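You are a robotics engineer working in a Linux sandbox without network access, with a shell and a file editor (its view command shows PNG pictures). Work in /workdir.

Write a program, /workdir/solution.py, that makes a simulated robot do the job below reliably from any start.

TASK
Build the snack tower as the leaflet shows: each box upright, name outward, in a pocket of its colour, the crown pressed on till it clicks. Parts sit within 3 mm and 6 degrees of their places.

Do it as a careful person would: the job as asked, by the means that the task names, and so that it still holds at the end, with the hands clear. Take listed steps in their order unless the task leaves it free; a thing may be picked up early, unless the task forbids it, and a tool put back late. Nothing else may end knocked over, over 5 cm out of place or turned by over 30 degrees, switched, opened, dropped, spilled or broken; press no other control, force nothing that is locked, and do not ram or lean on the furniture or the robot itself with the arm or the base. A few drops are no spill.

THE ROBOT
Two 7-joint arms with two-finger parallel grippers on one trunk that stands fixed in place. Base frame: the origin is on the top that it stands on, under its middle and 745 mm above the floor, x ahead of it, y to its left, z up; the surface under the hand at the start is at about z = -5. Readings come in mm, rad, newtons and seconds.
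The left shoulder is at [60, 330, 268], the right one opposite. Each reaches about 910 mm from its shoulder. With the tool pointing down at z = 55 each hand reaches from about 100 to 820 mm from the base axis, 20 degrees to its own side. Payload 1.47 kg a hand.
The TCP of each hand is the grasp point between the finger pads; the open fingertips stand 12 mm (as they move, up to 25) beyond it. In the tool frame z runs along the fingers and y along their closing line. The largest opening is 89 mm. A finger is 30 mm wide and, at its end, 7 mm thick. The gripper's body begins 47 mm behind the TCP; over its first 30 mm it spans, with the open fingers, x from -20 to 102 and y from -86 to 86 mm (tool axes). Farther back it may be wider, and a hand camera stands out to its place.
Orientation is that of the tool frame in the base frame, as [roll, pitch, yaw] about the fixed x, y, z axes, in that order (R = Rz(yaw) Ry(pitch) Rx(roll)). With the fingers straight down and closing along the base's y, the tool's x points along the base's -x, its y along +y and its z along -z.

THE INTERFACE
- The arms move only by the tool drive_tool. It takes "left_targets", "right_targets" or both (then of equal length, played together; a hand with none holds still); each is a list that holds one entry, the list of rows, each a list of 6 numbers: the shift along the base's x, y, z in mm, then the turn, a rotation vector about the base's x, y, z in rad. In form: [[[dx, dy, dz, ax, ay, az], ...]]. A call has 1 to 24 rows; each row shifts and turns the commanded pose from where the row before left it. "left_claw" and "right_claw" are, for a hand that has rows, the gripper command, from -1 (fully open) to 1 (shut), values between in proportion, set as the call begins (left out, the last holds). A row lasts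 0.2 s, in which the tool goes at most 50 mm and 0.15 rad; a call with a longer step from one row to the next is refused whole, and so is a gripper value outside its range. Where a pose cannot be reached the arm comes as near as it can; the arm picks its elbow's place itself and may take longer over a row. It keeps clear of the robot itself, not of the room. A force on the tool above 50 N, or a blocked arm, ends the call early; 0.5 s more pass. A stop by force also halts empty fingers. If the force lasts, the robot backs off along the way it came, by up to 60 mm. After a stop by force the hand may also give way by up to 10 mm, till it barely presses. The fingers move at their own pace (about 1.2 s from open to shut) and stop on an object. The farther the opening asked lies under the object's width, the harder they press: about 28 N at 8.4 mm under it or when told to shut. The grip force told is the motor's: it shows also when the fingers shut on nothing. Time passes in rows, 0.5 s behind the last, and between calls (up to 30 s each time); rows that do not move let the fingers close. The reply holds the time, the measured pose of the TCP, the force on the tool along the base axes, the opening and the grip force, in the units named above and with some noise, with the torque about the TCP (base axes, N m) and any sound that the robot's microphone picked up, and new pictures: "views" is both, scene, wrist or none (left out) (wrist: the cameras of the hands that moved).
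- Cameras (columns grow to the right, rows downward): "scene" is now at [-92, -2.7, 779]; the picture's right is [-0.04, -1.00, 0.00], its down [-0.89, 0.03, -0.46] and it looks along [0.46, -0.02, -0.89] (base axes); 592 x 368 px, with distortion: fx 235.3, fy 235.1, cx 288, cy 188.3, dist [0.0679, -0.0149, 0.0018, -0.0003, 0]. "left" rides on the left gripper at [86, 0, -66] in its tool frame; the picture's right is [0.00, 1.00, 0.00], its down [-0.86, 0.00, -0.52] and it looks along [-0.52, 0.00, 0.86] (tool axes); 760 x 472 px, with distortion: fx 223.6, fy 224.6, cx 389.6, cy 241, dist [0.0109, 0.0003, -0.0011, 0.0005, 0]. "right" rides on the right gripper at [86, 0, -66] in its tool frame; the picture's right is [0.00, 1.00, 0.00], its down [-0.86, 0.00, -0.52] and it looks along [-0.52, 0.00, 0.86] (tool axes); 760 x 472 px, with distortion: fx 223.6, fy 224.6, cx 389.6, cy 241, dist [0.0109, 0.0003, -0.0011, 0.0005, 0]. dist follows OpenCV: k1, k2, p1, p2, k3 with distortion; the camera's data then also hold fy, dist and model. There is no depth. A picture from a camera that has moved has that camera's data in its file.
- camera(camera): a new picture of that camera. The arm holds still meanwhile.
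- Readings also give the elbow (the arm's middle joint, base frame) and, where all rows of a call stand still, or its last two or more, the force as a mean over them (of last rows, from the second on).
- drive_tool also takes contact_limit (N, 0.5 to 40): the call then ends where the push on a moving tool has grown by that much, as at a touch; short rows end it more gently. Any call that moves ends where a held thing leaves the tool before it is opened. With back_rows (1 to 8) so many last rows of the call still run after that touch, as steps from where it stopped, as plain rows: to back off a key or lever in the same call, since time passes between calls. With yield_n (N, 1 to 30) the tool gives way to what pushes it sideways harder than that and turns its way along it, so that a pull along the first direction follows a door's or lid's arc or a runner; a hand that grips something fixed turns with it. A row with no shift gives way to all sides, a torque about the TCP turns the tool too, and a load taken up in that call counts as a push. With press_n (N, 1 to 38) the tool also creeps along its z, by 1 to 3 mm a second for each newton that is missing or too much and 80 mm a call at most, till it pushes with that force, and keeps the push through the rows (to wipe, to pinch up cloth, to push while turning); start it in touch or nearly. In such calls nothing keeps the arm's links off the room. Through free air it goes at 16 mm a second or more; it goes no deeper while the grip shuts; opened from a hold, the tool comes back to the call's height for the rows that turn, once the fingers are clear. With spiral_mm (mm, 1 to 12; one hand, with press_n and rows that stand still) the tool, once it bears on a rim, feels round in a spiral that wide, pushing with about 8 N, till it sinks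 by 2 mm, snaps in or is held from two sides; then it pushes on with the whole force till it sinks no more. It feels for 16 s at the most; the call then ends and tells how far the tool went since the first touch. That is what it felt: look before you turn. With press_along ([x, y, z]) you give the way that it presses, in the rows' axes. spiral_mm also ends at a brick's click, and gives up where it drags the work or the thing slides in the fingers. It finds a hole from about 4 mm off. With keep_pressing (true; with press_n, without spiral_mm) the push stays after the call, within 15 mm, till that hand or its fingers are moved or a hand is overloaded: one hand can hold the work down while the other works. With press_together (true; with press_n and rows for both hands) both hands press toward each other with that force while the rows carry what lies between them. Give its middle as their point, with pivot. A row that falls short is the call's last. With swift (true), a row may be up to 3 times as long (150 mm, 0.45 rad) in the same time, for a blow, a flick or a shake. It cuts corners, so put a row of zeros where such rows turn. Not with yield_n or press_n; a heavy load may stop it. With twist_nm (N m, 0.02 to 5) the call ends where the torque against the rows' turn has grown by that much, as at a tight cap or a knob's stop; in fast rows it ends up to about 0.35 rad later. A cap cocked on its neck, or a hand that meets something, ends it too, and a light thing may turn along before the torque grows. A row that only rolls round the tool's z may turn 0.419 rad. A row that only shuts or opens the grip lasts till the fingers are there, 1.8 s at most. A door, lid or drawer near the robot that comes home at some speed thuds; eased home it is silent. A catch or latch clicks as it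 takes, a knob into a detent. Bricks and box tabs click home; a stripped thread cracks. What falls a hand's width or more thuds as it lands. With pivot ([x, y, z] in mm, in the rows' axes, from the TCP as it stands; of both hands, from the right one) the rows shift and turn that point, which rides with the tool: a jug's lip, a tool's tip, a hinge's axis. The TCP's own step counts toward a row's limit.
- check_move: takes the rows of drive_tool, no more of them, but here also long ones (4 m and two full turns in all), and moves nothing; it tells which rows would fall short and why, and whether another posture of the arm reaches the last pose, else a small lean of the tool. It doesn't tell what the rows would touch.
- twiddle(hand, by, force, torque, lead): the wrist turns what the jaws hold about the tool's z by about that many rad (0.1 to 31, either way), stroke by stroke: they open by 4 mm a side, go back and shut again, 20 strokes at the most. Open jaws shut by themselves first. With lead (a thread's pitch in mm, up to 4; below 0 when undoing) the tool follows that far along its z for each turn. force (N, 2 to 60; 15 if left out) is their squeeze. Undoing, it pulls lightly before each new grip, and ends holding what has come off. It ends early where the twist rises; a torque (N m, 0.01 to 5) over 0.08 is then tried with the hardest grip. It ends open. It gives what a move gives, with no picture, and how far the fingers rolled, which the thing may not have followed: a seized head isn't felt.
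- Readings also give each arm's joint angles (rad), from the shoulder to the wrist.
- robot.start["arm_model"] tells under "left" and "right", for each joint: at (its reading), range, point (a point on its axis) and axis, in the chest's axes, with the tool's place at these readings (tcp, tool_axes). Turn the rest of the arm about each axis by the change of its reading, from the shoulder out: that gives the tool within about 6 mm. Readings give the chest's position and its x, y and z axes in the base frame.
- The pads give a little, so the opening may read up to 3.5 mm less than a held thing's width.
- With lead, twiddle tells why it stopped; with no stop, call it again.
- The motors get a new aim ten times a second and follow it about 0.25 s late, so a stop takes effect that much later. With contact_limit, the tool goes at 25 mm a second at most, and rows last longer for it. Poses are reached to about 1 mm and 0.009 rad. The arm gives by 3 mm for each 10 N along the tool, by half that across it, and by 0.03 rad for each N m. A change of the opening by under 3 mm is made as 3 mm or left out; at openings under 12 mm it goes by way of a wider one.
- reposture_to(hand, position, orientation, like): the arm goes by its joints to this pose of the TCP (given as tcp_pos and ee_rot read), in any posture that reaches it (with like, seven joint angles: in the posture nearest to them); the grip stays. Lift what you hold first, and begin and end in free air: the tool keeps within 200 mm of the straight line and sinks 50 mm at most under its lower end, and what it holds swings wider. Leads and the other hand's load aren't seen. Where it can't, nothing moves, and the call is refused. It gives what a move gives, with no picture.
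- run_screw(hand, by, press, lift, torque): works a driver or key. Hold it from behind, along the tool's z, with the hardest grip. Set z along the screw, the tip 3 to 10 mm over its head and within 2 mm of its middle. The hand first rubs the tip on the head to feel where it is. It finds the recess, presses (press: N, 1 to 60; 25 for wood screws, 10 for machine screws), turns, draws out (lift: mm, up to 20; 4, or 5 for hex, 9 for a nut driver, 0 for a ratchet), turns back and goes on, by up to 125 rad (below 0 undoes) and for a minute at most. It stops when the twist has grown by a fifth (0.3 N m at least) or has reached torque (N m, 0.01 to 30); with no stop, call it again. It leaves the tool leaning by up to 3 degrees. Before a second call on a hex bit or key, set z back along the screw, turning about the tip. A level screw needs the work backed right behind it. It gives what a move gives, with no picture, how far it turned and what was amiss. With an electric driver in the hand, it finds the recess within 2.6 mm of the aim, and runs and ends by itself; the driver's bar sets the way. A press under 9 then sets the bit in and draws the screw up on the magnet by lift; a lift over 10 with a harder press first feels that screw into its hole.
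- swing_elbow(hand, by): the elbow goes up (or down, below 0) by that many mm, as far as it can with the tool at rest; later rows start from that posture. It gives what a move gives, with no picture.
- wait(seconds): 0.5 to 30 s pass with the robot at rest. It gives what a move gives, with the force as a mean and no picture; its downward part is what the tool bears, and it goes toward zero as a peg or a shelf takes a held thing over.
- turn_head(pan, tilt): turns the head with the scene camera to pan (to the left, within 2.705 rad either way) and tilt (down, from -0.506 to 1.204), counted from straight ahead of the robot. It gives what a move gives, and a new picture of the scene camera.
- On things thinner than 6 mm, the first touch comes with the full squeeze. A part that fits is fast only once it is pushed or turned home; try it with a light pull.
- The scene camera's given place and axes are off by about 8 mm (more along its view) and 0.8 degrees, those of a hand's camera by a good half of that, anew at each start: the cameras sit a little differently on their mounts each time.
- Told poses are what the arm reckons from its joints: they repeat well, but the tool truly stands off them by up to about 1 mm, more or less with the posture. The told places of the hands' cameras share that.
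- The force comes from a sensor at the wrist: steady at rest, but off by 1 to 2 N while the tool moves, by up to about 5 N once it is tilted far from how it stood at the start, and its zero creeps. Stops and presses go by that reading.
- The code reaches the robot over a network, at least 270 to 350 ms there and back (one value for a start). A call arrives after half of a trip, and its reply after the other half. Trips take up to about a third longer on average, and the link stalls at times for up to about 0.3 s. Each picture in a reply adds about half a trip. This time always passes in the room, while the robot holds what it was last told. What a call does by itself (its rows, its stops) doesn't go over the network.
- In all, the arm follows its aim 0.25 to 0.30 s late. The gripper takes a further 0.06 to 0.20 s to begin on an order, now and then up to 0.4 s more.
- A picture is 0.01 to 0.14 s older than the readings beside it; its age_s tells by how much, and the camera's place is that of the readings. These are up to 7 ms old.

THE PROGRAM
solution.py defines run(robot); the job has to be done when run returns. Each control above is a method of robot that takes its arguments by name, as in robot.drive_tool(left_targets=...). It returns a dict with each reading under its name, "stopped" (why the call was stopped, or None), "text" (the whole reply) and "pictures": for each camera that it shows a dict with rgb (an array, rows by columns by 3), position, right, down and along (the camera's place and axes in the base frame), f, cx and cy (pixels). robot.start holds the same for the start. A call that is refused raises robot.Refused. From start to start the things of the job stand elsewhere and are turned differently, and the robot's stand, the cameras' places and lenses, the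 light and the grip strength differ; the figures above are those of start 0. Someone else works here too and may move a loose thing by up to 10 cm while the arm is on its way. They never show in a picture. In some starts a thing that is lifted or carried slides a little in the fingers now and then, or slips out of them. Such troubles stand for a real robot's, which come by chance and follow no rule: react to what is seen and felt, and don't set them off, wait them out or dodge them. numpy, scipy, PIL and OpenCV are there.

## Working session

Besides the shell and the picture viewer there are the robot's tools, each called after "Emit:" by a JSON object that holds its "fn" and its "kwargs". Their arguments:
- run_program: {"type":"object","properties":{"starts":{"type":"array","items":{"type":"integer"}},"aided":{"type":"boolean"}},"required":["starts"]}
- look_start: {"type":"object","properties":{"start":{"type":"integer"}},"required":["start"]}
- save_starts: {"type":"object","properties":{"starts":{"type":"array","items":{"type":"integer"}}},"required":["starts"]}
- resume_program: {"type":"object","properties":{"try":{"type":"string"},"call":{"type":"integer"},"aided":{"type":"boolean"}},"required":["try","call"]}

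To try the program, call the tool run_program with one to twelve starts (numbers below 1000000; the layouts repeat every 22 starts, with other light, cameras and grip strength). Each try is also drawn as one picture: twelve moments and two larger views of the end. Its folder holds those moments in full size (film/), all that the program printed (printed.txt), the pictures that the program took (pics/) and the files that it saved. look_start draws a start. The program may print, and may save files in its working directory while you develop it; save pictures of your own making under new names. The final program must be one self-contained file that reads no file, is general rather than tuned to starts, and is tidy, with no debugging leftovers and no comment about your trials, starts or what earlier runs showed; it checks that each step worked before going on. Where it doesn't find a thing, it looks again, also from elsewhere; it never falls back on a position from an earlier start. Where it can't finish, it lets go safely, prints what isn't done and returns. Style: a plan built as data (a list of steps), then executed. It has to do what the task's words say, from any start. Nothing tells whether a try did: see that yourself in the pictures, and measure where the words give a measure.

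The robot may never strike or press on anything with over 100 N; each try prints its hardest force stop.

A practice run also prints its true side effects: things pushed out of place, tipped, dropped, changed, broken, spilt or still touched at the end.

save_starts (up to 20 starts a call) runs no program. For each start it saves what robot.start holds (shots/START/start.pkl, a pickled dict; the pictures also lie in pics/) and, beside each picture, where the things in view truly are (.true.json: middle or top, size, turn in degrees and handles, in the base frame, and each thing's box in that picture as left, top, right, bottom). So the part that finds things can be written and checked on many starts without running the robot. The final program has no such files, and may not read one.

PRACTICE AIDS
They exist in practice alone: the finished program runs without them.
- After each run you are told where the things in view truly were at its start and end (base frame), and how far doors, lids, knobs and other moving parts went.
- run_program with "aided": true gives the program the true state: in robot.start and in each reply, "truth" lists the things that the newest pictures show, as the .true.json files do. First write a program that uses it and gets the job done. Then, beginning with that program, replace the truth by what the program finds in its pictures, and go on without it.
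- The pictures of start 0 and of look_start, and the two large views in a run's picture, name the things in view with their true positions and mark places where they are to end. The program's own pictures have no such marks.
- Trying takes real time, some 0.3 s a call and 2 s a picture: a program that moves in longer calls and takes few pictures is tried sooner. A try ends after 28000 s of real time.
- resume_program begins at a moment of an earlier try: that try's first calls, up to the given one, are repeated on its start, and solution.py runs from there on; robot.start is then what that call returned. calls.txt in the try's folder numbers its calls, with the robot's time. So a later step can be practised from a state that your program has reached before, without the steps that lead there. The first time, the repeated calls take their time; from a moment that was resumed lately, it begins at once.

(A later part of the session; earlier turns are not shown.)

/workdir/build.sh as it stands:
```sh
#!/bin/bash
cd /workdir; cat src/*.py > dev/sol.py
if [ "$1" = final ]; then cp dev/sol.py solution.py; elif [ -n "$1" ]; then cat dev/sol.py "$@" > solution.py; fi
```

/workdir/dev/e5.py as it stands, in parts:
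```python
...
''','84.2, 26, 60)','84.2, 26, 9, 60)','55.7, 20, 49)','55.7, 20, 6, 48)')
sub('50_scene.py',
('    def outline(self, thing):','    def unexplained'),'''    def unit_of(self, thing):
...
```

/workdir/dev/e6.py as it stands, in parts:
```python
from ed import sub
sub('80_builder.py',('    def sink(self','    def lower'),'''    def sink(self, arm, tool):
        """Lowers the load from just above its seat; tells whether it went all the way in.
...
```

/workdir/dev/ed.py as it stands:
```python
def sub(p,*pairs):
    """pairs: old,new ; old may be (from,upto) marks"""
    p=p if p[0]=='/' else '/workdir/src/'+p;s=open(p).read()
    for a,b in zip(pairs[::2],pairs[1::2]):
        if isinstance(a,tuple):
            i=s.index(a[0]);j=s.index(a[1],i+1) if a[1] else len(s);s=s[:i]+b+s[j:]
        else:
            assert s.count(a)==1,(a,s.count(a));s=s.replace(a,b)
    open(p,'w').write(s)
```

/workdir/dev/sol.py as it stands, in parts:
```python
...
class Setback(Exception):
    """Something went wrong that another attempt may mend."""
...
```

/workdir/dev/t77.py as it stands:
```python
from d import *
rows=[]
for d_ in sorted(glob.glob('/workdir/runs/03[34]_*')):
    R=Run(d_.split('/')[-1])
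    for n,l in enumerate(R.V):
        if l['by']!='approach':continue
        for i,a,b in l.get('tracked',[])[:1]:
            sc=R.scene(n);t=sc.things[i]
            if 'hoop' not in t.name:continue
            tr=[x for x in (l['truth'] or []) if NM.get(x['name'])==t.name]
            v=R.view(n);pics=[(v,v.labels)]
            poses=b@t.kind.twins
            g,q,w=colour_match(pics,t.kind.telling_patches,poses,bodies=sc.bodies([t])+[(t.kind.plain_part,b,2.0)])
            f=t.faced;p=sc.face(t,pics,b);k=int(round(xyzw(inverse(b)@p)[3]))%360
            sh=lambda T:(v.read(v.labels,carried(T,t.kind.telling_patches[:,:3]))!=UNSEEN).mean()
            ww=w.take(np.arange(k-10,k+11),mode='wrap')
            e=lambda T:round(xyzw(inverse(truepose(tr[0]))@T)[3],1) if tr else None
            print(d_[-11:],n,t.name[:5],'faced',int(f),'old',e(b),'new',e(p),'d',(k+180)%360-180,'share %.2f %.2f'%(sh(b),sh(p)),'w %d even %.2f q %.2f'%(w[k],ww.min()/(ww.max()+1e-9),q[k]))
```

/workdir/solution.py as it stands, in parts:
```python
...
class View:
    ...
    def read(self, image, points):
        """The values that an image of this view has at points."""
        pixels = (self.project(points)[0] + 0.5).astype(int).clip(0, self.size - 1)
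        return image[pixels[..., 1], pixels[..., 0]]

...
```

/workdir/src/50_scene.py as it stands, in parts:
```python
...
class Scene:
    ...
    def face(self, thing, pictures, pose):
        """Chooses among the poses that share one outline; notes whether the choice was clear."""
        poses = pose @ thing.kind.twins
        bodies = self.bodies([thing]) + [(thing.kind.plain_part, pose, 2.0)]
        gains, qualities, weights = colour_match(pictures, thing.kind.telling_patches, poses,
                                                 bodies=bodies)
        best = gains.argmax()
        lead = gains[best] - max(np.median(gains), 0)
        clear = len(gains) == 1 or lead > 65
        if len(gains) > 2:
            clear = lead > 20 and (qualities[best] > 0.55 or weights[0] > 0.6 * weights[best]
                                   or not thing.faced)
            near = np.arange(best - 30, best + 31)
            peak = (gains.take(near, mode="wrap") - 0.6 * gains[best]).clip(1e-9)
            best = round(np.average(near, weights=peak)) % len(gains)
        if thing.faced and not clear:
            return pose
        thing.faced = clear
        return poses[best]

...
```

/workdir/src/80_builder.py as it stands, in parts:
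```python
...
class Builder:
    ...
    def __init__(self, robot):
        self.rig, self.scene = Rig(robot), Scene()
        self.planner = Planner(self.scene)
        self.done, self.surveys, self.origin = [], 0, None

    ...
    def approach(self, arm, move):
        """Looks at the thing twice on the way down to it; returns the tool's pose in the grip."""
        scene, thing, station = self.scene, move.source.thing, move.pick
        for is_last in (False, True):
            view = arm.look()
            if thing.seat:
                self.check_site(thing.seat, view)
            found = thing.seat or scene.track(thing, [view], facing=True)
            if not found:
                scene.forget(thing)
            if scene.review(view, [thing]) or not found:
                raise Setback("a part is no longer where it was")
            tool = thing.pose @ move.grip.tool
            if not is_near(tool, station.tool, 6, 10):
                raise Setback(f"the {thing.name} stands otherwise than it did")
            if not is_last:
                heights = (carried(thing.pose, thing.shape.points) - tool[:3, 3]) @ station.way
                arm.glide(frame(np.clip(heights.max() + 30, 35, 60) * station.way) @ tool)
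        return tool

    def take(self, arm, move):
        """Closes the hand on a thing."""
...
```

```bash
cd /workdir/dev && grep start79 /tmp/o.txt | head -3; grep start85 /tmp/o.txt; awk '$13<0.95 || $14<0.95' /tmp/o.txt | grep -v start79 | grep large; grep -n -B3 -A12 "large hoop \[95\]" ../runs/034_start85/trace.txt; grep -B3 -A5 "small hoop \[110\]" ../runs/033_start68/trace.txt
```

```text
034_start79 74 large faced 1 old 0.3 new 0.3 d 0 share 0.60 0.60 w 409 even 0.22 q 0.69
034_start79 75 large faced 1 old 0.3 new 5.3 d 5 share 0.15 0.20 w 55 even 0.00 q 0.74
034_start79 76 large faced 1 old 5.3 new 0.3 d -5 share 0.64 0.48 w 292 even 0.24 q 0.66
034_start85 94 large faced 1 old 0.4 new 0.4 d 0 share 1.00 1.00 w 1034 even 1.00 q 0.74
034_start85 95 large faced 1 old 2.4 new -86.6 d -89 share 1.00 0.95 w 1007 even 0.63 q -0.01
034_start85 99 large faced 1 old -0.5 new 0.5 d 1 share 1.00 1.00 w 1030 even 1.00 q 0.70
034_start85 100 large faced 1 old 0.5 new 0.5 d 0 share 1.00 1.00 w 1058 even 1.00 q 0.75
034_start85 144 small faced 1 old None new None d -2 share 1.00 1.00 w 663 even 0.98 q 0.79
034_start85 145 small faced 1 old None new None d -1 share 1.00 1.00 w 715 even 0.96 q 0.74
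034_start84 76 large faced 1 old -0.3 new 1.7 d 2 share 0.73 0.80 w 638 even 0.34 q 0.74
205-STEP call 354 t771 fit large hoop
206-MOVE call 354 t771 large hoop left 0 c1 w52 g0 lean 0/0 [ 310.3 -244.1  -10. ] [334.3  -2.4  21.2]
207-   track large hoop [94] OK m1.55 q0.82 s1.06 w3293 n183 [ 0.7 -0.5 -1.1  0.   0.   0. ]
208:   track large hoop [95] LOST m-0.42 q-0.89 s0.11 w4047 n110 [1.3 0.4 0.5 0.  0.  0. ]
209-!! fit large hoop: a part is no longer where it was
210-MOVE call 375 t818 large hoop left 0 c1 w52 g0 lean 0/0 [ 262.1 -214.2   -9.1] [334.3  -2.4  21.2]
211-   track large hoop [99] OK m1.43 q0.75 s0.98 w3275 n185 [ 0.4 -0.3 -0.4  0.  -0.  -1. ]
212-   track large hoop [100] OK m1.63 q1.18 s0.92 w4175 n112 [-0.1  0.2 -0.4  0.   0.   0. ]
213-   feel (5,) False [-0.1 -0.1  1.  -0.3  0.5 -0.1] [ 0.1 -0.2 -0.2]
214-   held gap 51.9 F 27.8 [-0.3  0.   0.9  0.   0.   0. ]
215-   track large hoop [101] OK m1.34 q0.40 s1.10 w4239 n105 [ 0.2 -0.3  0.2 -0.  -0.1 -0.2]
216-   track base [101] OK m1.62 q0.99 s1.03 w8088 n785 [ 0.5  0.4 -0.   0.  -0.   0. ]
217-   feel (5,) False [ 0.3 -0.5 -0.4 -0.1  0.2  0.1] [-0.1 -0.3 -0.5]
218-   track large hoop [102] OK m1.37 q0.46 s1.10 w4466 n105 [-0.  -0.5  0.1 -0.  -0.2 -0.3]
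219-   track base [102] OK m1.64 q1.01 s1.03 w7907 n725 [-0.1 -0.2 -0.2  0.  -0.   0.1]
220-   feel (1.2, 3) False [ 0.6  0.6 -0.1 -0.2 -0.2 -0.1] [ 0.1 -0.2 -0.1]
   track purple box [107, 108, 109] OK m1.88 q1.15 s1.19 w2989 n257 [ 0.5 -1.1 -0.1  0.2  0.3  0.7] off [ 1.1 -0.6  0.1 -0.4 -0.2 -0.7]
STEP call 407 t889 fit small hoop
MOVE call 407 t889 small hoop right 0 c9 w4 g0 lean 0/0 [ 573.7 -654.5   -8.2] [ 389.7 -301.   144. ]
   track small hoop [110] OK m1.47 q0.85 s0.96 w2261 n192 [ -0.3   0.3  -0.1  -0.1  -0.2 -69. ]
!! fit small hoop: the small hoop stands otherwise than it did
MOVE call 412 t899 small hoop right 0 c9 w4 g0 lean 0/0 [ 573.5 -654.1   -8.1] [ 389.7 -301.   144. ]
   track small hoop [111] OK m1.65 q1.05 s1.02 w2348 n192 [-0.   0.1  0.   0.  -0.   1. ]
   track small hoop [112] OK m1.77 q1.10 s1.11 w2973 n170 [-0.1 -0.1  0.2 -0.   0.   1. ]
   feel (5,) False [ 0.7  0.4 -0.5  0.1  0.2  0. ] [-0.2  0.1  0.4]
```

```bash
cd /workdir && cat src/60_planner.py src/70_arms.py
```

```text
# ---------------------------------------------------------------- choosing grips and ways

HOVER = 115
ELBOW_ROOM = 125
PARKED = np.array([-2.4, 0.3, 1.6, 1.1, 0, 2.1, 0])
IDLE_BALLS = {side: robot_balls(other, PARKED) for side, other in zip(SIDES, SIDES[::-1])}
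Station = namedtuple("Station", "cost tool way opening joints")
Move = namedtuple("Move", "cost side grip source pick goal place")


class Space:
    """What a hand has to keep off: table, parts, clutter, trunk and what lies beyond the fence."""

    def __init__(self, scene, but=()):
        self.table, self.fence = scene.table, scene.fence
        self.trees = [cKDTree(np.vstack([scene.points(but), *scene.doubtful_points()])), TRUNK, scene.clutter]

    @cached_property
    def canopy(self):
        """Points high over the clutter, where thin things may stand unseen."""
        return cKDTree(gridded(self.trees[2].data * (1, 1, 0), 20) + 250 * Z)

    def headroom(self, balls):
        balls = balls.reshape(-1, 4)
        return (self.canopy.query(np.maximum(balls[:, :3], (-np.inf, -np.inf, 250)))[0] - balls[:, 3]).min()

    def rooms(self, balls):
        """The least distance of the balls from each of these; the clutter is known only roughly."""
        centres, radii = balls[..., :3].reshape(-1, 3), balls[..., 3].ravel()
        parts, trunk, clutter = ((tree.query(centres, distance_upper_bound=radii.max() + 40)[0]
                                  - radii).min() for tree in self.trees)
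        table = (centres[:, 2] - radii - self.table).min()
        fence = (np.interp(centres[:, 1], ACROSS, self.fence) - centres[:, 0] - radii).min()
        return parts, trunk, max(clutter - 8, 0.4 * clutter), 3 * table + 3, fence

    def room(self, balls):
        return min(*self.rooms(balls), 30)


def self_room(side, postures, hand, other_arm):
    """How near an arm, with these balls on its tool, comes to its own shoulder or the other arm."""
    tools, arm = arm_at(side, postures)
    hand = carried_balls(tools, hand)
    own = min(gap_between(np.r_[tip, links[-2:]], links[:3]) for tip, links in zip(hand, arm))
    return min(own, gap_between(np.concatenate([hand, arm[:, 2:]], 1), other_arm) - 10)


def column_distance(points):
    return np.min([length((points - shoulder)[..., :2]) for shoulder in SHOULDERS.values()], 0)


def swept(balls, way):
    return balls + np.array([0, 7, 15, 25, 40, 60, 85, HOVER])[:, None, None] * np.r_[way, 0]


class Site:
    """A pose of a thing, and the stations from which a hand can take it or leave it there."""

    def __init__(self, planner, space, thing, pose, seat, grips):
        self.planner, self.space, self.thing, self.pose, self.seat = planner, space, thing, pose, seat
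        self.grips, self.is_proven = grips, len(grips) == 1
        self.tools = pose @ np.array([grip.tool for grip in self.grips])
        leans = np.arccos(-self.tools[:, 2, 2].clip(-1, 1)) / DEG
        free = np.hypot(column_distance(self.tools[:, :3, 3]), self.tools[:, 2, 3] - 78) - 101
        self.least_costs = np.where((leans < 80) & (free > 0),
                                    (leans / 22) ** 2 + (15 - free).clip(0), np.inf)
        self.entry, self.station = lru_cache(None)(self.entry), lru_cache(None)(self.station)

    def moved(self, pose, seat=None):
        return Site(self.planner, self.space, self.thing, pose, seat, self.grips)

    @property
    def rests(self):
        """The ways in which to set the thing down: one that stands is not laid flat."""
        rests = self.thing.kind.rests
        return rests[:1] if self.pose[2, 2] > 0.7 else [*rests[:3], self.thing.shape.resting(self.pose[:3, :3])]

    def least_opening(self, index):
        return self.grips[index].width + self.grips[index].slack + 6

    def entry(self, index):
        """The room that the hand has in a grip, and the best way out for it."""
        tool, shape = self.tools[index], self.thing.shape
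        hand = carried_balls(tool, hand_balls(round(self.least_opening(index))))
        load = carried_balls(self.pose, shape.beads)
        best, most = (0, Z), self.space.room(hand)
        ways = [Z, -tool[:3, 2]]
        if self.seat and self.grips[index].dip:
            load[:, 2] += self.thing.kind.sinks + 6
        elif self.seat or self.thing.name == "topper" or tool[2, 2] < -0.99:
            ways = [Z]
        for way in ways:
            if most > best[0] + 1.5:
                path = swept(hand, way)
                room = self.space.room(path)
                if (room > best[0] + 1.5 and (self.is_proven or self.clears_thing(path))
                        and self.space.room(swept(load, way)) > min(self.space.room(load), 4) - 1.5):
                    best = room, way
        return best

    def clears_thing(self, balls):
        own = carried_balls(inverse(self.pose), balls.reshape(-1, 4))
        return (self.thing.shape.tree.query(own[:, :3])[0] - own[:, 3]).min() > 1

    def station(self, side, index):
        """How the arm of one side comes to a grip, or None."""
        tool = self.tools[index]
        low = None if self.planner.has_failed(side, tool) else joints_for(side, tool)
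        if low is None or not self.entry(index)[0]:
            return None
        room, way = self.entry(index)
        high = joints_for(side, frame(HOVER * way) @ tool, low)
        if high is None or abs(high - low).max() > 1.2:
            return None
        postures = np.array([low, high])
        arm_room = min(self.space.room(arm_at(side, postures)[1][:, 3:]),
                       self_room(side, postures, hand_balls(60), IDLE_BALLS[side]))
        if arm_room < 5:
            return None
        cost = (self.least_costs[index] + max(40 / room - 2, 0) + 30 / arm_room - 1
                + 0.7 * strain(postures).max())
        return Station(cost, tool, way, min(self.least_opening(index) + min(room, 16), 88), high)


class Planner:
    """Chooses which arm takes which part in which grip, and where it is set down on the way."""

    def __init__(self, scene):
        self.scene, self.failures = scene, []

    def has_failed(self, side, tool):
        return any(side == failed and is_near(tool, pose, 8, 8) for failed, pose in self.failures)

    def sites(self, thing, seats=(), grips=None):
        """The site where the thing is, and one for each of the seats."""
        pose = frame(self.scene.depth_in_table(thing, thing.pose) * Z) @ thing.pose
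        source = Site(self, Space(self.scene, [thing]), thing, pose, None, grips or thing.kind.grips)
        raised = frame(thing.kind.slides * Z)
        goals = [source.moved(raised @ self.scene.seat_pose(seat), seat) for seat in seats]
        for goal in goals:
            goal.least_costs[[grip.is_rough for grip in goal.grips]] = np.inf
        return source, goals

    @staticmethod
    def best_move(pairs, limit=np.inf, sides=SIDES):
        """The cheapest move under a limit between any pair of sites, or None."""
        options = [(bound, n, index) for n, (source, goal) in enumerate(pairs)
                   for index, bound in enumerate(source.least_costs + goal.least_costs
                                                 + [grip.cost for grip in source.grips])]
        best = None
        for bound, n, index in sorted(options):
            if bound >= limit:
                break
            source, goal = pairs[n]
            for side in sides:
                pick = source.station(side, index)
                place = pick and goal.station(side, index)
                cost = pick.cost + place.cost + source.grips[index].cost if place else np.inf
                if cost < limit:
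                    best, limit = Move(cost, side, source.grips[index], source, pick, goal, place), cost - 0.5
        return best

    def free_sites(self, source, sides, near, rests, shunned=()):
        """Sites on free parts of the table that the arms of these sides reach, near a point."""
        scene, thing = self.scene, source.thing
        obstacles = np.r_[scene.points([thing]), scene.clutter.data, TRUNK.data]
        spots = scene.table_spots
        for side in sides:
            spots = spots[abs(length((spots - SHOULDERS[side])[:, :2]) - 420) < 220]
        size = max(length(carried(rest, thing.shape.points)[:, :2]).max() for rest in rests)
        for point in shunned:
            spots = spots[length((spots - point)[:, :2]) > ELBOW_ROOM + size + 5]
        rooms = cKDTree(obstacles[:, :2]).query(spots[:, :2])[0] - size
        order = np.argsort(0.06 * length(spots - near) - rooms.clip(max=60))
        spots = spots[order[rooms[order] > 8]]
        for _ in range(5):
            if len(spots):
                yield [source.moved(frame(spots[0], turn(2, k * np.pi / 4)) @ rest)
                       for rest in rests for k in range(8)]
                spots = spots[length(spots - spots[0]) > 80]

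    def sides_for(self, sites):
        return [side for side in SIDES if self.best_move(list(zip(sites, sites)), sides=[side])]

    def relay(self, source, goals, limit):
        """The first of two moves that bring a thing to one of the goals by way of the table."""
        takers, givers = self.sides_for([source]), self.sides_for(goals)
        if not takers or not givers:
            return None
        needed = {sides[0] for sides in (takers, givers) if len(sides) == 1}
        best = None
        for sites in self.free_sites(source, needed, goals[0].pose[:3, 3], source.rests):
            for site in sites:
                first = self.best_move([(source, site)], limit)
                second = first and self.best_move([(site, goal) for goal in goals], limit - first.cost)
                if second:
                    best, limit = first, first.cost + second.cost - 1
        return best

    def next_move(self, things, seats):
        """A move that brings one of the things to one of the seats, or nearer to that."""
        sites = [self.sites(thing, seats) for thing in things]
        move = self.best_move([(source, goal) for source, goals in sites for goal in goals])
        if move and move.cost < 30:
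            return move
        for source, goals in sites:
            relay = self.relay(source, goals, move.cost - 8 if move else np.inf)
            if relay:
                return relay
        for source, goals in sites:
            if not move and self.sides_for(goals):
                point = source.pose[:3, 3]
                stands = next(self.free_sites(source, self.sides_for(goals), point, source.rests[:1]), [])
                move = self.relay(source, stands, np.inf) or self.removal(source, point)
        return move or self.clearing(things[0].pose[:3, 3], things) or self.shove(things[0])

    def base_shift(self):
        """A short move that takes the base away from the arms' columns, or None."""
        base = self.scene.the("base")
        spots = base.pose[:3, 3] + lattice(np.arange(-45, 46, 3), np.arange(-45, 46, 3), [0])
        shifts = length(spots - base.pose[:3, 3])
        others = cKDTree(np.r_[self.scene.points([base]), self.scene.clutter.data, TRUNK.data][:, :2])
        gains = column_distance(spots).clip(max=222) - column_distance(base.pose[:3, 3]) - 0.3 * shifts
        gains[(shifts > 45) | (others.query(spots[:, :2])[0] < 103)] = 0
        if gains.max() < 6:
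            return None
        source, _ = self.sites(base)
        goal = source.moved(frame(spots[gains.argmax()], base.pose[:3, :3]))
        return self.best_move([(source, goal)])

    def base_front(self):
        """The base's pose with that yellow pocket in front which faces the robot and is free."""
        poses = self.scene.the("base").pose @ spin(np.radians(QUARTERS))
        bows = carried(poses, -96 * Y)[:, 0]
        return poses[np.argmax(poses[:, 0, 1] + 0.1 * column_distance(bows).clip(max=195))]

    def lookouts(self, point, heading, sides):
        """Arms and postures from which a camera looks down on a point, from about a heading."""
        space = Space(self.scene)
        sides = sorted(sides, key=lambda side: length(SHOULDERS[side] - point))
        for side, distance, aside in product(sides, (250, 320, 400), (0, 50, -50, 95, -95)):
            eye = point + distance * turn(2, heading) @ turn(1, 32 * DEG) @ Z
            tool = frame(eye, turn(2, heading + np.pi + aside * DEG) @ DOWN) @ frame((-86, 0, 66))
            joints = joints_for(side, tool)
            if (joints is not None and space.room(robot_balls(side, joints)[3:]) > 10
                    and self_room(side, joints[None], hand_balls(89), IDLE_BALLS[side]) > 25):
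                yield side, joints

    def removal(self, source, point):
        """A move that lays a thing down on a free spot away from a point, or None."""
        for side in self.sides_for([source]):
            for sites in self.free_sites(source, [side], point, source.rests, [point]):
                move = self.best_move([(source, site) for site in sites])
                if move:
                    return move
        return None

    def clearing(self, point, spared):
        """A move that takes the nearest loose part away from a point, or None."""
        distances = {thing: length(carried(thing.pose, thing.shape.points) - point).min()
                     for thing in self.scene.known(spared)
                     if thing.parent is None and thing.name not in ("base", "holder", "topper")}
        moves = (self.removal(self.sites(thing)[0], point)
                 for thing in sorted(distances, key=distances.get) if distances[thing] < ELBOW_ROOM)
        return next(filter(None, moves), None)

    def shove(self, thing):
        """A move that pushes a thing out of a tight spot with shut fingers, or None."""
        points, pairs = carried(thing.pose, thing.shape.points), []
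        others = cKDTree(np.r_[self.scene.points([thing]), self.scene.clutter.data, TRUNK.data][:, :2])
        rooms, middle = others.query(points[:, :2])[0], points.mean(0)
        for heading in () if self.scene.is_on_tower(thing) else range(0, 360, 20):
            way, aside, _ = turn(2, heading * DEG).T
            new_rooms = others.query((points + 55 * way)[:, :2])[0]
            if new_rooms.min() > 5 and new_rooms.mean() > rooms.mean() + 8:
                rear = middle + (((points - middle) @ way).min() - 12) * way
                grips = [grip._replace(tool=inverse(thing.pose) @ grip.tool)
                         for shift in (0, -18, 18) for skew in (0, 45, 90, 135)
                         for grip in grips_at(rear + shift * aside - 6 * (skew != 90) * way,
                                              [heading + skew], 0, abs(shift) / 4, 0, 45)]
                source, _ = self.sites(thing, grips=grips)
                pairs.append((source, source.moved(frame(60 * way) @ source.pose)))
        return self.best_move(pairs)


def find_route(space, side, start, goal, hand, obstacles, margin=20):
    """Postures that lead from start to goal, by straight joint moves, clear of everything.

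    hand: the balls that ride on the tool.  obstacles: the balls of the other arm.
    """
    def rooms(postures):
        tools, arm = arm_at(side, postures)
        tips = carried_balls(tools, hand)
        return np.r_[space.rooms(tips), space.headroom(tips[:, ::3]), space.rooms(arm[:, 3:]),
                     self_room(side, postures, hand, obstacles)]

    def shifted(posture, rise, pull):
        tool = arm_at(side, posture)[0]
        inward = unit((SHOULDERS[side] - tool[:3, 3]) * (1, 1, 0))
        return joints_for(side, frame(rise * Z + pull * inward) @ tool, posture)

    @lru_cache(None)
    def is_clear(first, second):
        ends = np.array([stops[first], stops[second]])
        count = int(abs(ends[1] - ends[0]).max() / 0.05) + 2
        return all(rooms(np.linspace(*ends, count)) >= np.minimum(margin, rooms(ends) - 3))

    stops = [start, goal]
    if is_clear(0, 1):
        return [goal]
    vias = [shifted(*choice) for choice
            in product(np.linspace(start, goal, 5), (50, 120, 210), (-80, 0, 110, 220))]
    vias += list((start + CHANCE.uniform(size=(60, 7)) * (goal - start)
                  + CHANCE.normal(0, 0.3, (60, 7))).clip(*JOINT_RANGE))
    stops += [via for via in vias if via is not None and rooms(via[None]).min() > margin]
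    lengths = length(np.array(stops)[:, None] - stops) + 0.4
    for _ in range(500):
        towards_goal, route = dijkstra(lengths, indices=1, return_predecessors=True)[1], [0]
        while towards_goal[route[-1]] >= 0:
            route.append(towards_goal[route[-1]])
        blocked = next((leg for leg in zip(route, route[1:]) if not is_clear(*leg)), None)
        if len(route) == 1:
            break
        if blocked is None:
            return [stops[index] for index in route[1:]]
        lengths[blocked] = lengths[blocked[::-1]] = np.inf
    return find_route(space, side, start, goal, hand, obstacles, margin / 2) if margin > 5 else None


# ---------------------------------------------------------------- driving the robot

class Setback(Exception):
    """Something went wrong that another attempt may mend."""


class OutOfReach(Setback):
    """The robot cannot make a move that the planner took for possible."""


class Blocked(OutOfReach):
    """An arm has met something that the program did not know of."""


class Rig:
    """The robot with its latest readings."""

    def __init__(self, robot):
        self.robot, self.reply, self.clicked = robot, robot.start, False
        self.arms = {side: Arm(self, side) for side in SIDES}

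    def call(self, control, **arguments):
        try:
            reply = getattr(self.robot, control)(**arguments)
        except self.robot.Refused as refusal:
            raise OutOfReach(f"{control} was refused: {refusal}") from None
        if "left_tcp_pos" in reply:
            self.reply = reply
        self.clicked |= any(word in str(reply.get("heard")) for word in ("snap", "click"))
        return reply


class Arm:
    """One arm.  load: the thing in its hand, at the pose held in the tool's frame.
    way_out: the pose in free air from which the hand has come down.
    aim: the place that the TCP was last told to take."""

    def __init__(self, rig, side):
        self.rig, self.side, self.lens = rig, side, Lens()
        self.load = self.held = self.way_out = None
        self.aim = self.reading("tcp_pos")

    def reading(self, name):
        return np.array(self.rig.reply[f"{self.side}_{name}"], float)

    @property
    def tool(self):
        rotation = Rotation.from_euler("xyz", self.reading("ee_rot"))
        return frame(self.reading("tcp_pos"), rotation.as_matrix())

    @property
    def joints(self):
        return self.reading("joint angles")

    @property
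    def gap(self):
        return float(self.reading("finger_gap").clip(0, 89))

    @property
    def other(self):
        return self.rig.arms[SIDES[self.side == SIDES[0]]]

    def is_gripping(self):
        return self.gap > 1.5 and self.reading("grasp_force") > 3

    def act(self, control, aim, **arguments):
        """Makes a call that moves this arm; tells whether it was stopped on the way."""
        stopped = self.rig.call(control, **arguments)["stopped"]
        way, reached = unit(aim - self.aim), self.reading("tcp_pos")
        self.aim = self.aim + way * (way @ (reached - self.aim)) if stopped else aim
        if stopped and ("is now the measured" in stopped or length(self.aim - reached) > 5):
            self.aim = reached
        if self.load and not self.is_gripping():
            thing, self.load = self.load, None
            thing.pose, thing.last_place = None, (self.tool @ self.held)[:3, 3]
            raise Setback(f"the {thing.name} slipped out of the hand")
        return bool(stopped)

    def drive(self, rows, **options):
        for first in range(0, len(rows), 24):
            part = np.array(rows[first:first + 24], float)
            options[f"{self.side}_targets"] = [part.tolist()]
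            if self.act("drive_tool", self.aim + part[:, :3].sum(0), **options):
                return True
        return False

    def rows_to(self, pose, pace):
        twist = twist_between(frame(self.aim, self.tool[:3, :3]), pose)
        count = int(max(length(twist[:3]) / pace, length(twist[3:]) / 0.1)) + 1
        return [twist / count] * count

    def check_reach(self, pose):
        rows = {f"{self.side}_targets": [np.array(self.rows_to(pose, 30)[:24]).tolist()]}
        verdict = self.rig.call("check_move", **rows)["text"]
        if "would fall short" in verdict:
            raise OutOfReach(verdict)

    def glide(self, pose, pace=30):
        """Moves straight to a pose through free air, so many mm in a row."""
        if self.drive(self.rows_to(pose, pace)) or apart(self.tool, pose)[0] > 6:
            self.aim = self.reading("tcp_pos")
            raise OutOfReach(f"the {self.side} hand did not get where it was sent")

    def feel(self, pose, pace, limit=5):
        """Moves slowly to a pose; tells whether it ended at a touch."""
        return self.drive(self.rows_to(pose, pace), contact_limit=limit)

    def withdraw(self):
        pose, self.way_out = self.way_out, None
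        if pose is not None:
            try:
                self.drive(self.rows_to(pose, 20))
            except Setback:
                self.drive(self.rows_to(pose, 20))
                raise

    def swing(self, joints):
        """Moves straight in its joints; tells whether it was stopped."""
        tool = arm_at(self.side, joints)[0]
        angles = Rotation.from_matrix(tool[:3, :3]).as_euler("xyz")
        return self.act("reposture_to", tool[:3, 3], hand=self.side, like=joints.tolist(),
                        position=tool[:3, 3].tolist(), orientation=angles.tolist())

    def go(self, joints):
        """Takes a posture, in stages if the tool would swing wide; turns back if it meets something."""
        start, change = self.joints, abs(joints - self.joints).max()
        tools = arm_at(self.side, np.linspace(start, joints, 21))[0]
        track = tools[:, :3, 3]
        if change < 0.02:
            return
        if (length(track - np.linspace(track[0], track[-1], 21)).max() < 150
                and track[:, 2].min() > track[[0, -1], 2].min() - 35):
            try:
                stopped = self.swing(joints)
            except OutOfReach:
                if change < 0.5:
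                    self.check_reach(tools[-1])
                    return self.glide(tools[-1])
            else:
                if stopped:
                    self.swing(start)
                    raise Blocked(f"the {self.side} arm was stopped on its way")
                return
        self.go((start + joints) / 2)
        if abs(joints - self.joints).max() > 0.8 * change:
            raise OutOfReach(f"the {self.side} arm does not take the posture asked")
        self.go(joints)

    def set_gap(self, gap):
        claw = float(np.clip(1 - gap / 44.5, -1, 1))
        self.drive([np.zeros(6)], **{f"{self.side}_claw": claw})

    def look(self):
        self.drive([np.zeros(6)], views="wrist")
        balls = np.r_[TRUNK_BALLS, arm_at(self.side, self.joints)[1][:8],
                      robot_balls(self.other.side, self.other.joints)]
        return View(self.rig.reply["pictures"][self.side], self.lens, self.tool, self.gap, balls)
```

```bash
cd /workdir/dev && python - <<'E'
from ed import sub
sub('50_scene.py','''        if len(gains) > 2:
            clear = lead > 20 and (qualities[best] > 0.55 or weights[0] > 0.6 * weights[best]
                                   or not thing.faced)
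            near = np.arange(best - 30, best + 31)
''','''        if len(gains) > 2:
            near = np.arange(best - 30, best + 31)
            is_cut_off = weights.take(near[20:-20], mode="wrap").min() < 0.3 * weights[best]
            is_news = qualities[best] > 0.55 or weights[0] > 0.6 * weights[best]
            clear = lead > 20 and (not thing.faced or is_news and not (is_cut_off and gains[0] > 0))
''')
sub('80_builder.py','''                raise Setback(f"the {thing.name} stands otherwise than it did")
''','''                again, self.misjudged = self.misjudged is thing, thing
                raise (OutOfReach if again else Setback)(f"the {thing.name} stands otherwise than it did")
''','self.done, self.surveys, self.origin = [], 0, None','self.done, self.surveys, self.origin, self.misjudged = [], 0, None, None')
E
cd .. && ./build.sh && cd dev && OMP_NUM_THREADS=1 python t77.py > /tmp/o2.txt; diff <(cut -d' ' -f1-11 /tmp/o.txt) <(cut -d' ' -f1-11 /tmp/o2.txt) | grep '>' | head -40; cd ../runs; grep -c "slipped out" 0{19,22,25,28,33,34}_*/trace.txt | grep -v ':0'; grep -h "slipped out" 0{19,22,25,28,33,34}_*/trace.txt | sort | uniq -c; ls -d 0{19,22,25,28,33,34}_* | wc -l
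```

```text
> 034_start79 75 large faced 1 old 0.3 new 0.3 d 0
019_start11/trace.txt:1
019_start3/trace.txt:1
019_start6/trace.txt:1
022_start12/trace.txt:2
022_start7/trace.txt:1
025_start27/trace.txt:1
025_start30/trace.txt:1
028_start22/trace.txt:2
028_start32/trace.txt:1
028_start34/trace.txt:1
028_start37/trace.txt:2
028_start51/trace.txt:1
033_start67/trace.txt:1
033_start71/trace.txt:1
033_start73/trace.txt:2
033_start74/trace.txt:1
034_start78/trace.txt:1
034_start79/trace.txt:1
034_start80/trace.txt:1
034_start84/trace.txt:1
034_start85/trace.txt:2
034_start87/trace.txt:1
      2 !! fit crown: the crown slipped out of the hand
      2 !! fit drum: the drum slipped out of the hand
      6 !! fit green box: the green box slipped out of the hand
      2 !! fit large hoop: the large hoop slipped out of the hand
      5 !! fit purple box: the purple box slipped out of the hand
      2 !! fit small hoop: the small hoop slipped out of the hand
      1 !! fit tier: the tier slipped out of the hand
      1 !! fit topper: the topper slipped out of the hand
      6 !! fit yellow box: the yellow box slipped out of the hand
63
```

```bash
cd /workdir; cat dev/drop.py; cat /tmp/x.py; cat build.sh dev/res.sh; cat src/20_shapes.py | sed -n 240,290p
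```

```text
# ---- dev: emulated slips
_DR=dict(seen=[],at=None,rng=None)
def _release(arm,way):
    _p('   DROP call',_N[0],arm.load.name,(arm.tool@arm.held)[:3,3],way)
    arm.drive([np.r_[way,0,0,0]]*2,**{arm.side+'_claw':float(np.clip(1-(arm.gap+22)/44.5,-1,1))})
_put0,_go0=Builder.put,Arm.go
def _put(self,arm,site,station):
    if _DR['rng'] is None:_DR['rng']=np.random.default_rng(int(abs(sum(self.rig.robot.start['left_tcp_pos'])*10)+abs(self.rig.robot.start['right_tcp_pos'][0]*1000))+SEED)
    t,rng=arm.load,_DR['rng']
    if t not in _DR['seen']:
        _DR['seen'].append(t)
        if rng.random()<DROPS.get(t.name,0):
            if rng.random()<LIFT:
                arm.withdraw();_release(arm,5*Z)
            else:
                self.park(arm.other);_DR['at']=rng.uniform(.08,.6)
    _put0(self,arm,site,station)
def _go(self,joints):
    f=_DR['at']
    if f is None or not self.load:return _go0(self,joints)
    _DR['at']=None;q=self.joints;_go0(self,q+f*(joints-q))
    _release(self,20*unit(arm_at(self.side,q+(f+.05)*(joints-q))[0][:3,3]-arm_at(self.side,q+f*(joints-q))[0][:3,3]))
Builder.put,Arm.go=_put,_go
def _found(r,c,s,t,views,spots):
    _p('   SEARCH',t.name,[v.n for v in views],None if t.pose is None else (t.pose[:3,3],'up',t.pose[2,:3].round(2).tolist(),t.seat and t.seat.turned,t.faced))
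_wrap(Scene,'search',_found)
SEED,LIFT,ATTEMPTS=1,0,10
DROPS={'crown':1,'topper':1,'tier':.4,'drum':.4,'yellow box':.1,'green box':.1,'purple box':.1,'large hoop':.3,'small hoop':.4}
#!/bin/bash
cd /workdir; cat src/*.py > dev/sol.py
if [ "$1" = final ]; then cp dev/sol.py solution.py; elif [ -n "$1" ]; then cat dev/sol.py "$@" > solution.py; fi
#!/bin/bash
# res.sh RUN CALL [extra.py]
cd /workdir; python - "$1" "$2" > /tmp/res.py <<'P'
import pickle,sys
L=pickle.load(open(f'runs/{sys.argv[1]}/log.pkl','rb'));c=int(sys.argv[2])
print('RESUME=(%r,%d)'%(pickle.dumps(dict(states={c:L['states'][c]},clutter=L['clutter'].astype('float16'),spots=L['spots'].astype('float16'))),c))
P
./build.sh /tmp/res.py dev/hook.py $3; ls -la solution.py
    return shape


def topper_shape():
    """A stick, its tip at the origin, with a sign of twelve lobes in front of it."""
    shape = Shape(pitch=3)
    shape.rod(2, 0, 75, STRAW)
    for height in (0, 75):
        shape.circle(2, height)
    centre = 69.5 * Z - 2.5 * Y
    disc = lattice(np.arange(-26, 27, 4), [0], np.arange(-26, 27, 4))
    shape.add_patches(centre + disc[length(disc) < 24], -16 * Y, MAGENTA)
    shape.add_patches(centre + disc[length(disc) < 27], 16 * Y, PALE)
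    for lobe in 2 * np.pi * spread(12, 1):
        axes = turn(1, lobe + np.array([-0.7, 0, 0.7]))
        for radius, facing in ((6.8, Y), (4.8, Y), (6.8, -Y)):
            points = centre + 20.7 * turn(1, lobe)[:, 0] + radius * axes[..., 0]
            shape.add_edges(points, axes[..., 2], averted=facing + 0.12 * Z)
    for wide, high in ((24, 11), (19, 19), (11, 24)):
        shape.blocks.append((centre - (wide, 0.8, high), centre + (wide, 0.8, high)))
    return shape


def tip_reach(gap):
    """How far the fingertips stand beyond the TCP."""
    return np.interp(gap, (0, 15, 30, 45, 60, 75, 89), (25, 25.6, 25.3, 24, 21.6, 17.6, 12))


@lru_cache(maxsize=None)
def hand_shape(gap):
    shape, tip, half = Shape(), tip_reach(gap), gap / 2
    shape.blocks.append(((-30, -54, -160), (27, 54, -47)))
    for side in (-1, 1):
        for inner, outer, back, front in ((0, 7, 10, 0), (0, 13, 50, 10), (0, 30, 70, 44),
                                          (-8, 52, 95, 56)):
            y0, y1 = sorted((side * (half + inner), side * (half + outer)))
            shape.blocks.append(((-15, y0, tip - back), (15, y1, tip - front)))
    return shape


def fingertip_shape():
    """The inner outlines of the wide open fingers, as their own camera sees them."""
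    shape = Shape()
    for y in (-44.5, 44.5):
        shape.line((-14.5, y, -20), (-14.5, y, 8), 2)
        shape.line((-12, y, 11), (12, y, 11), 2)
    return shape
```

```bash
cd /workdir && cat > /tmp/x.py <<'E'
SEED,LIFT,ATTEMPTS=2,0.15,10
DROPS={'crown':1,'topper':1,'tier':.3,'drum':.3,'yellow box':.08,'green box':.08,'purple box':.08,'large hoop':.3,'small hoop':.3}
E
./build.sh dev/hook.py dev/drop.py /tmp/x.py; python -c "import ast;ast.parse(open('solution.py').read())"
```

```text
(no output)
```

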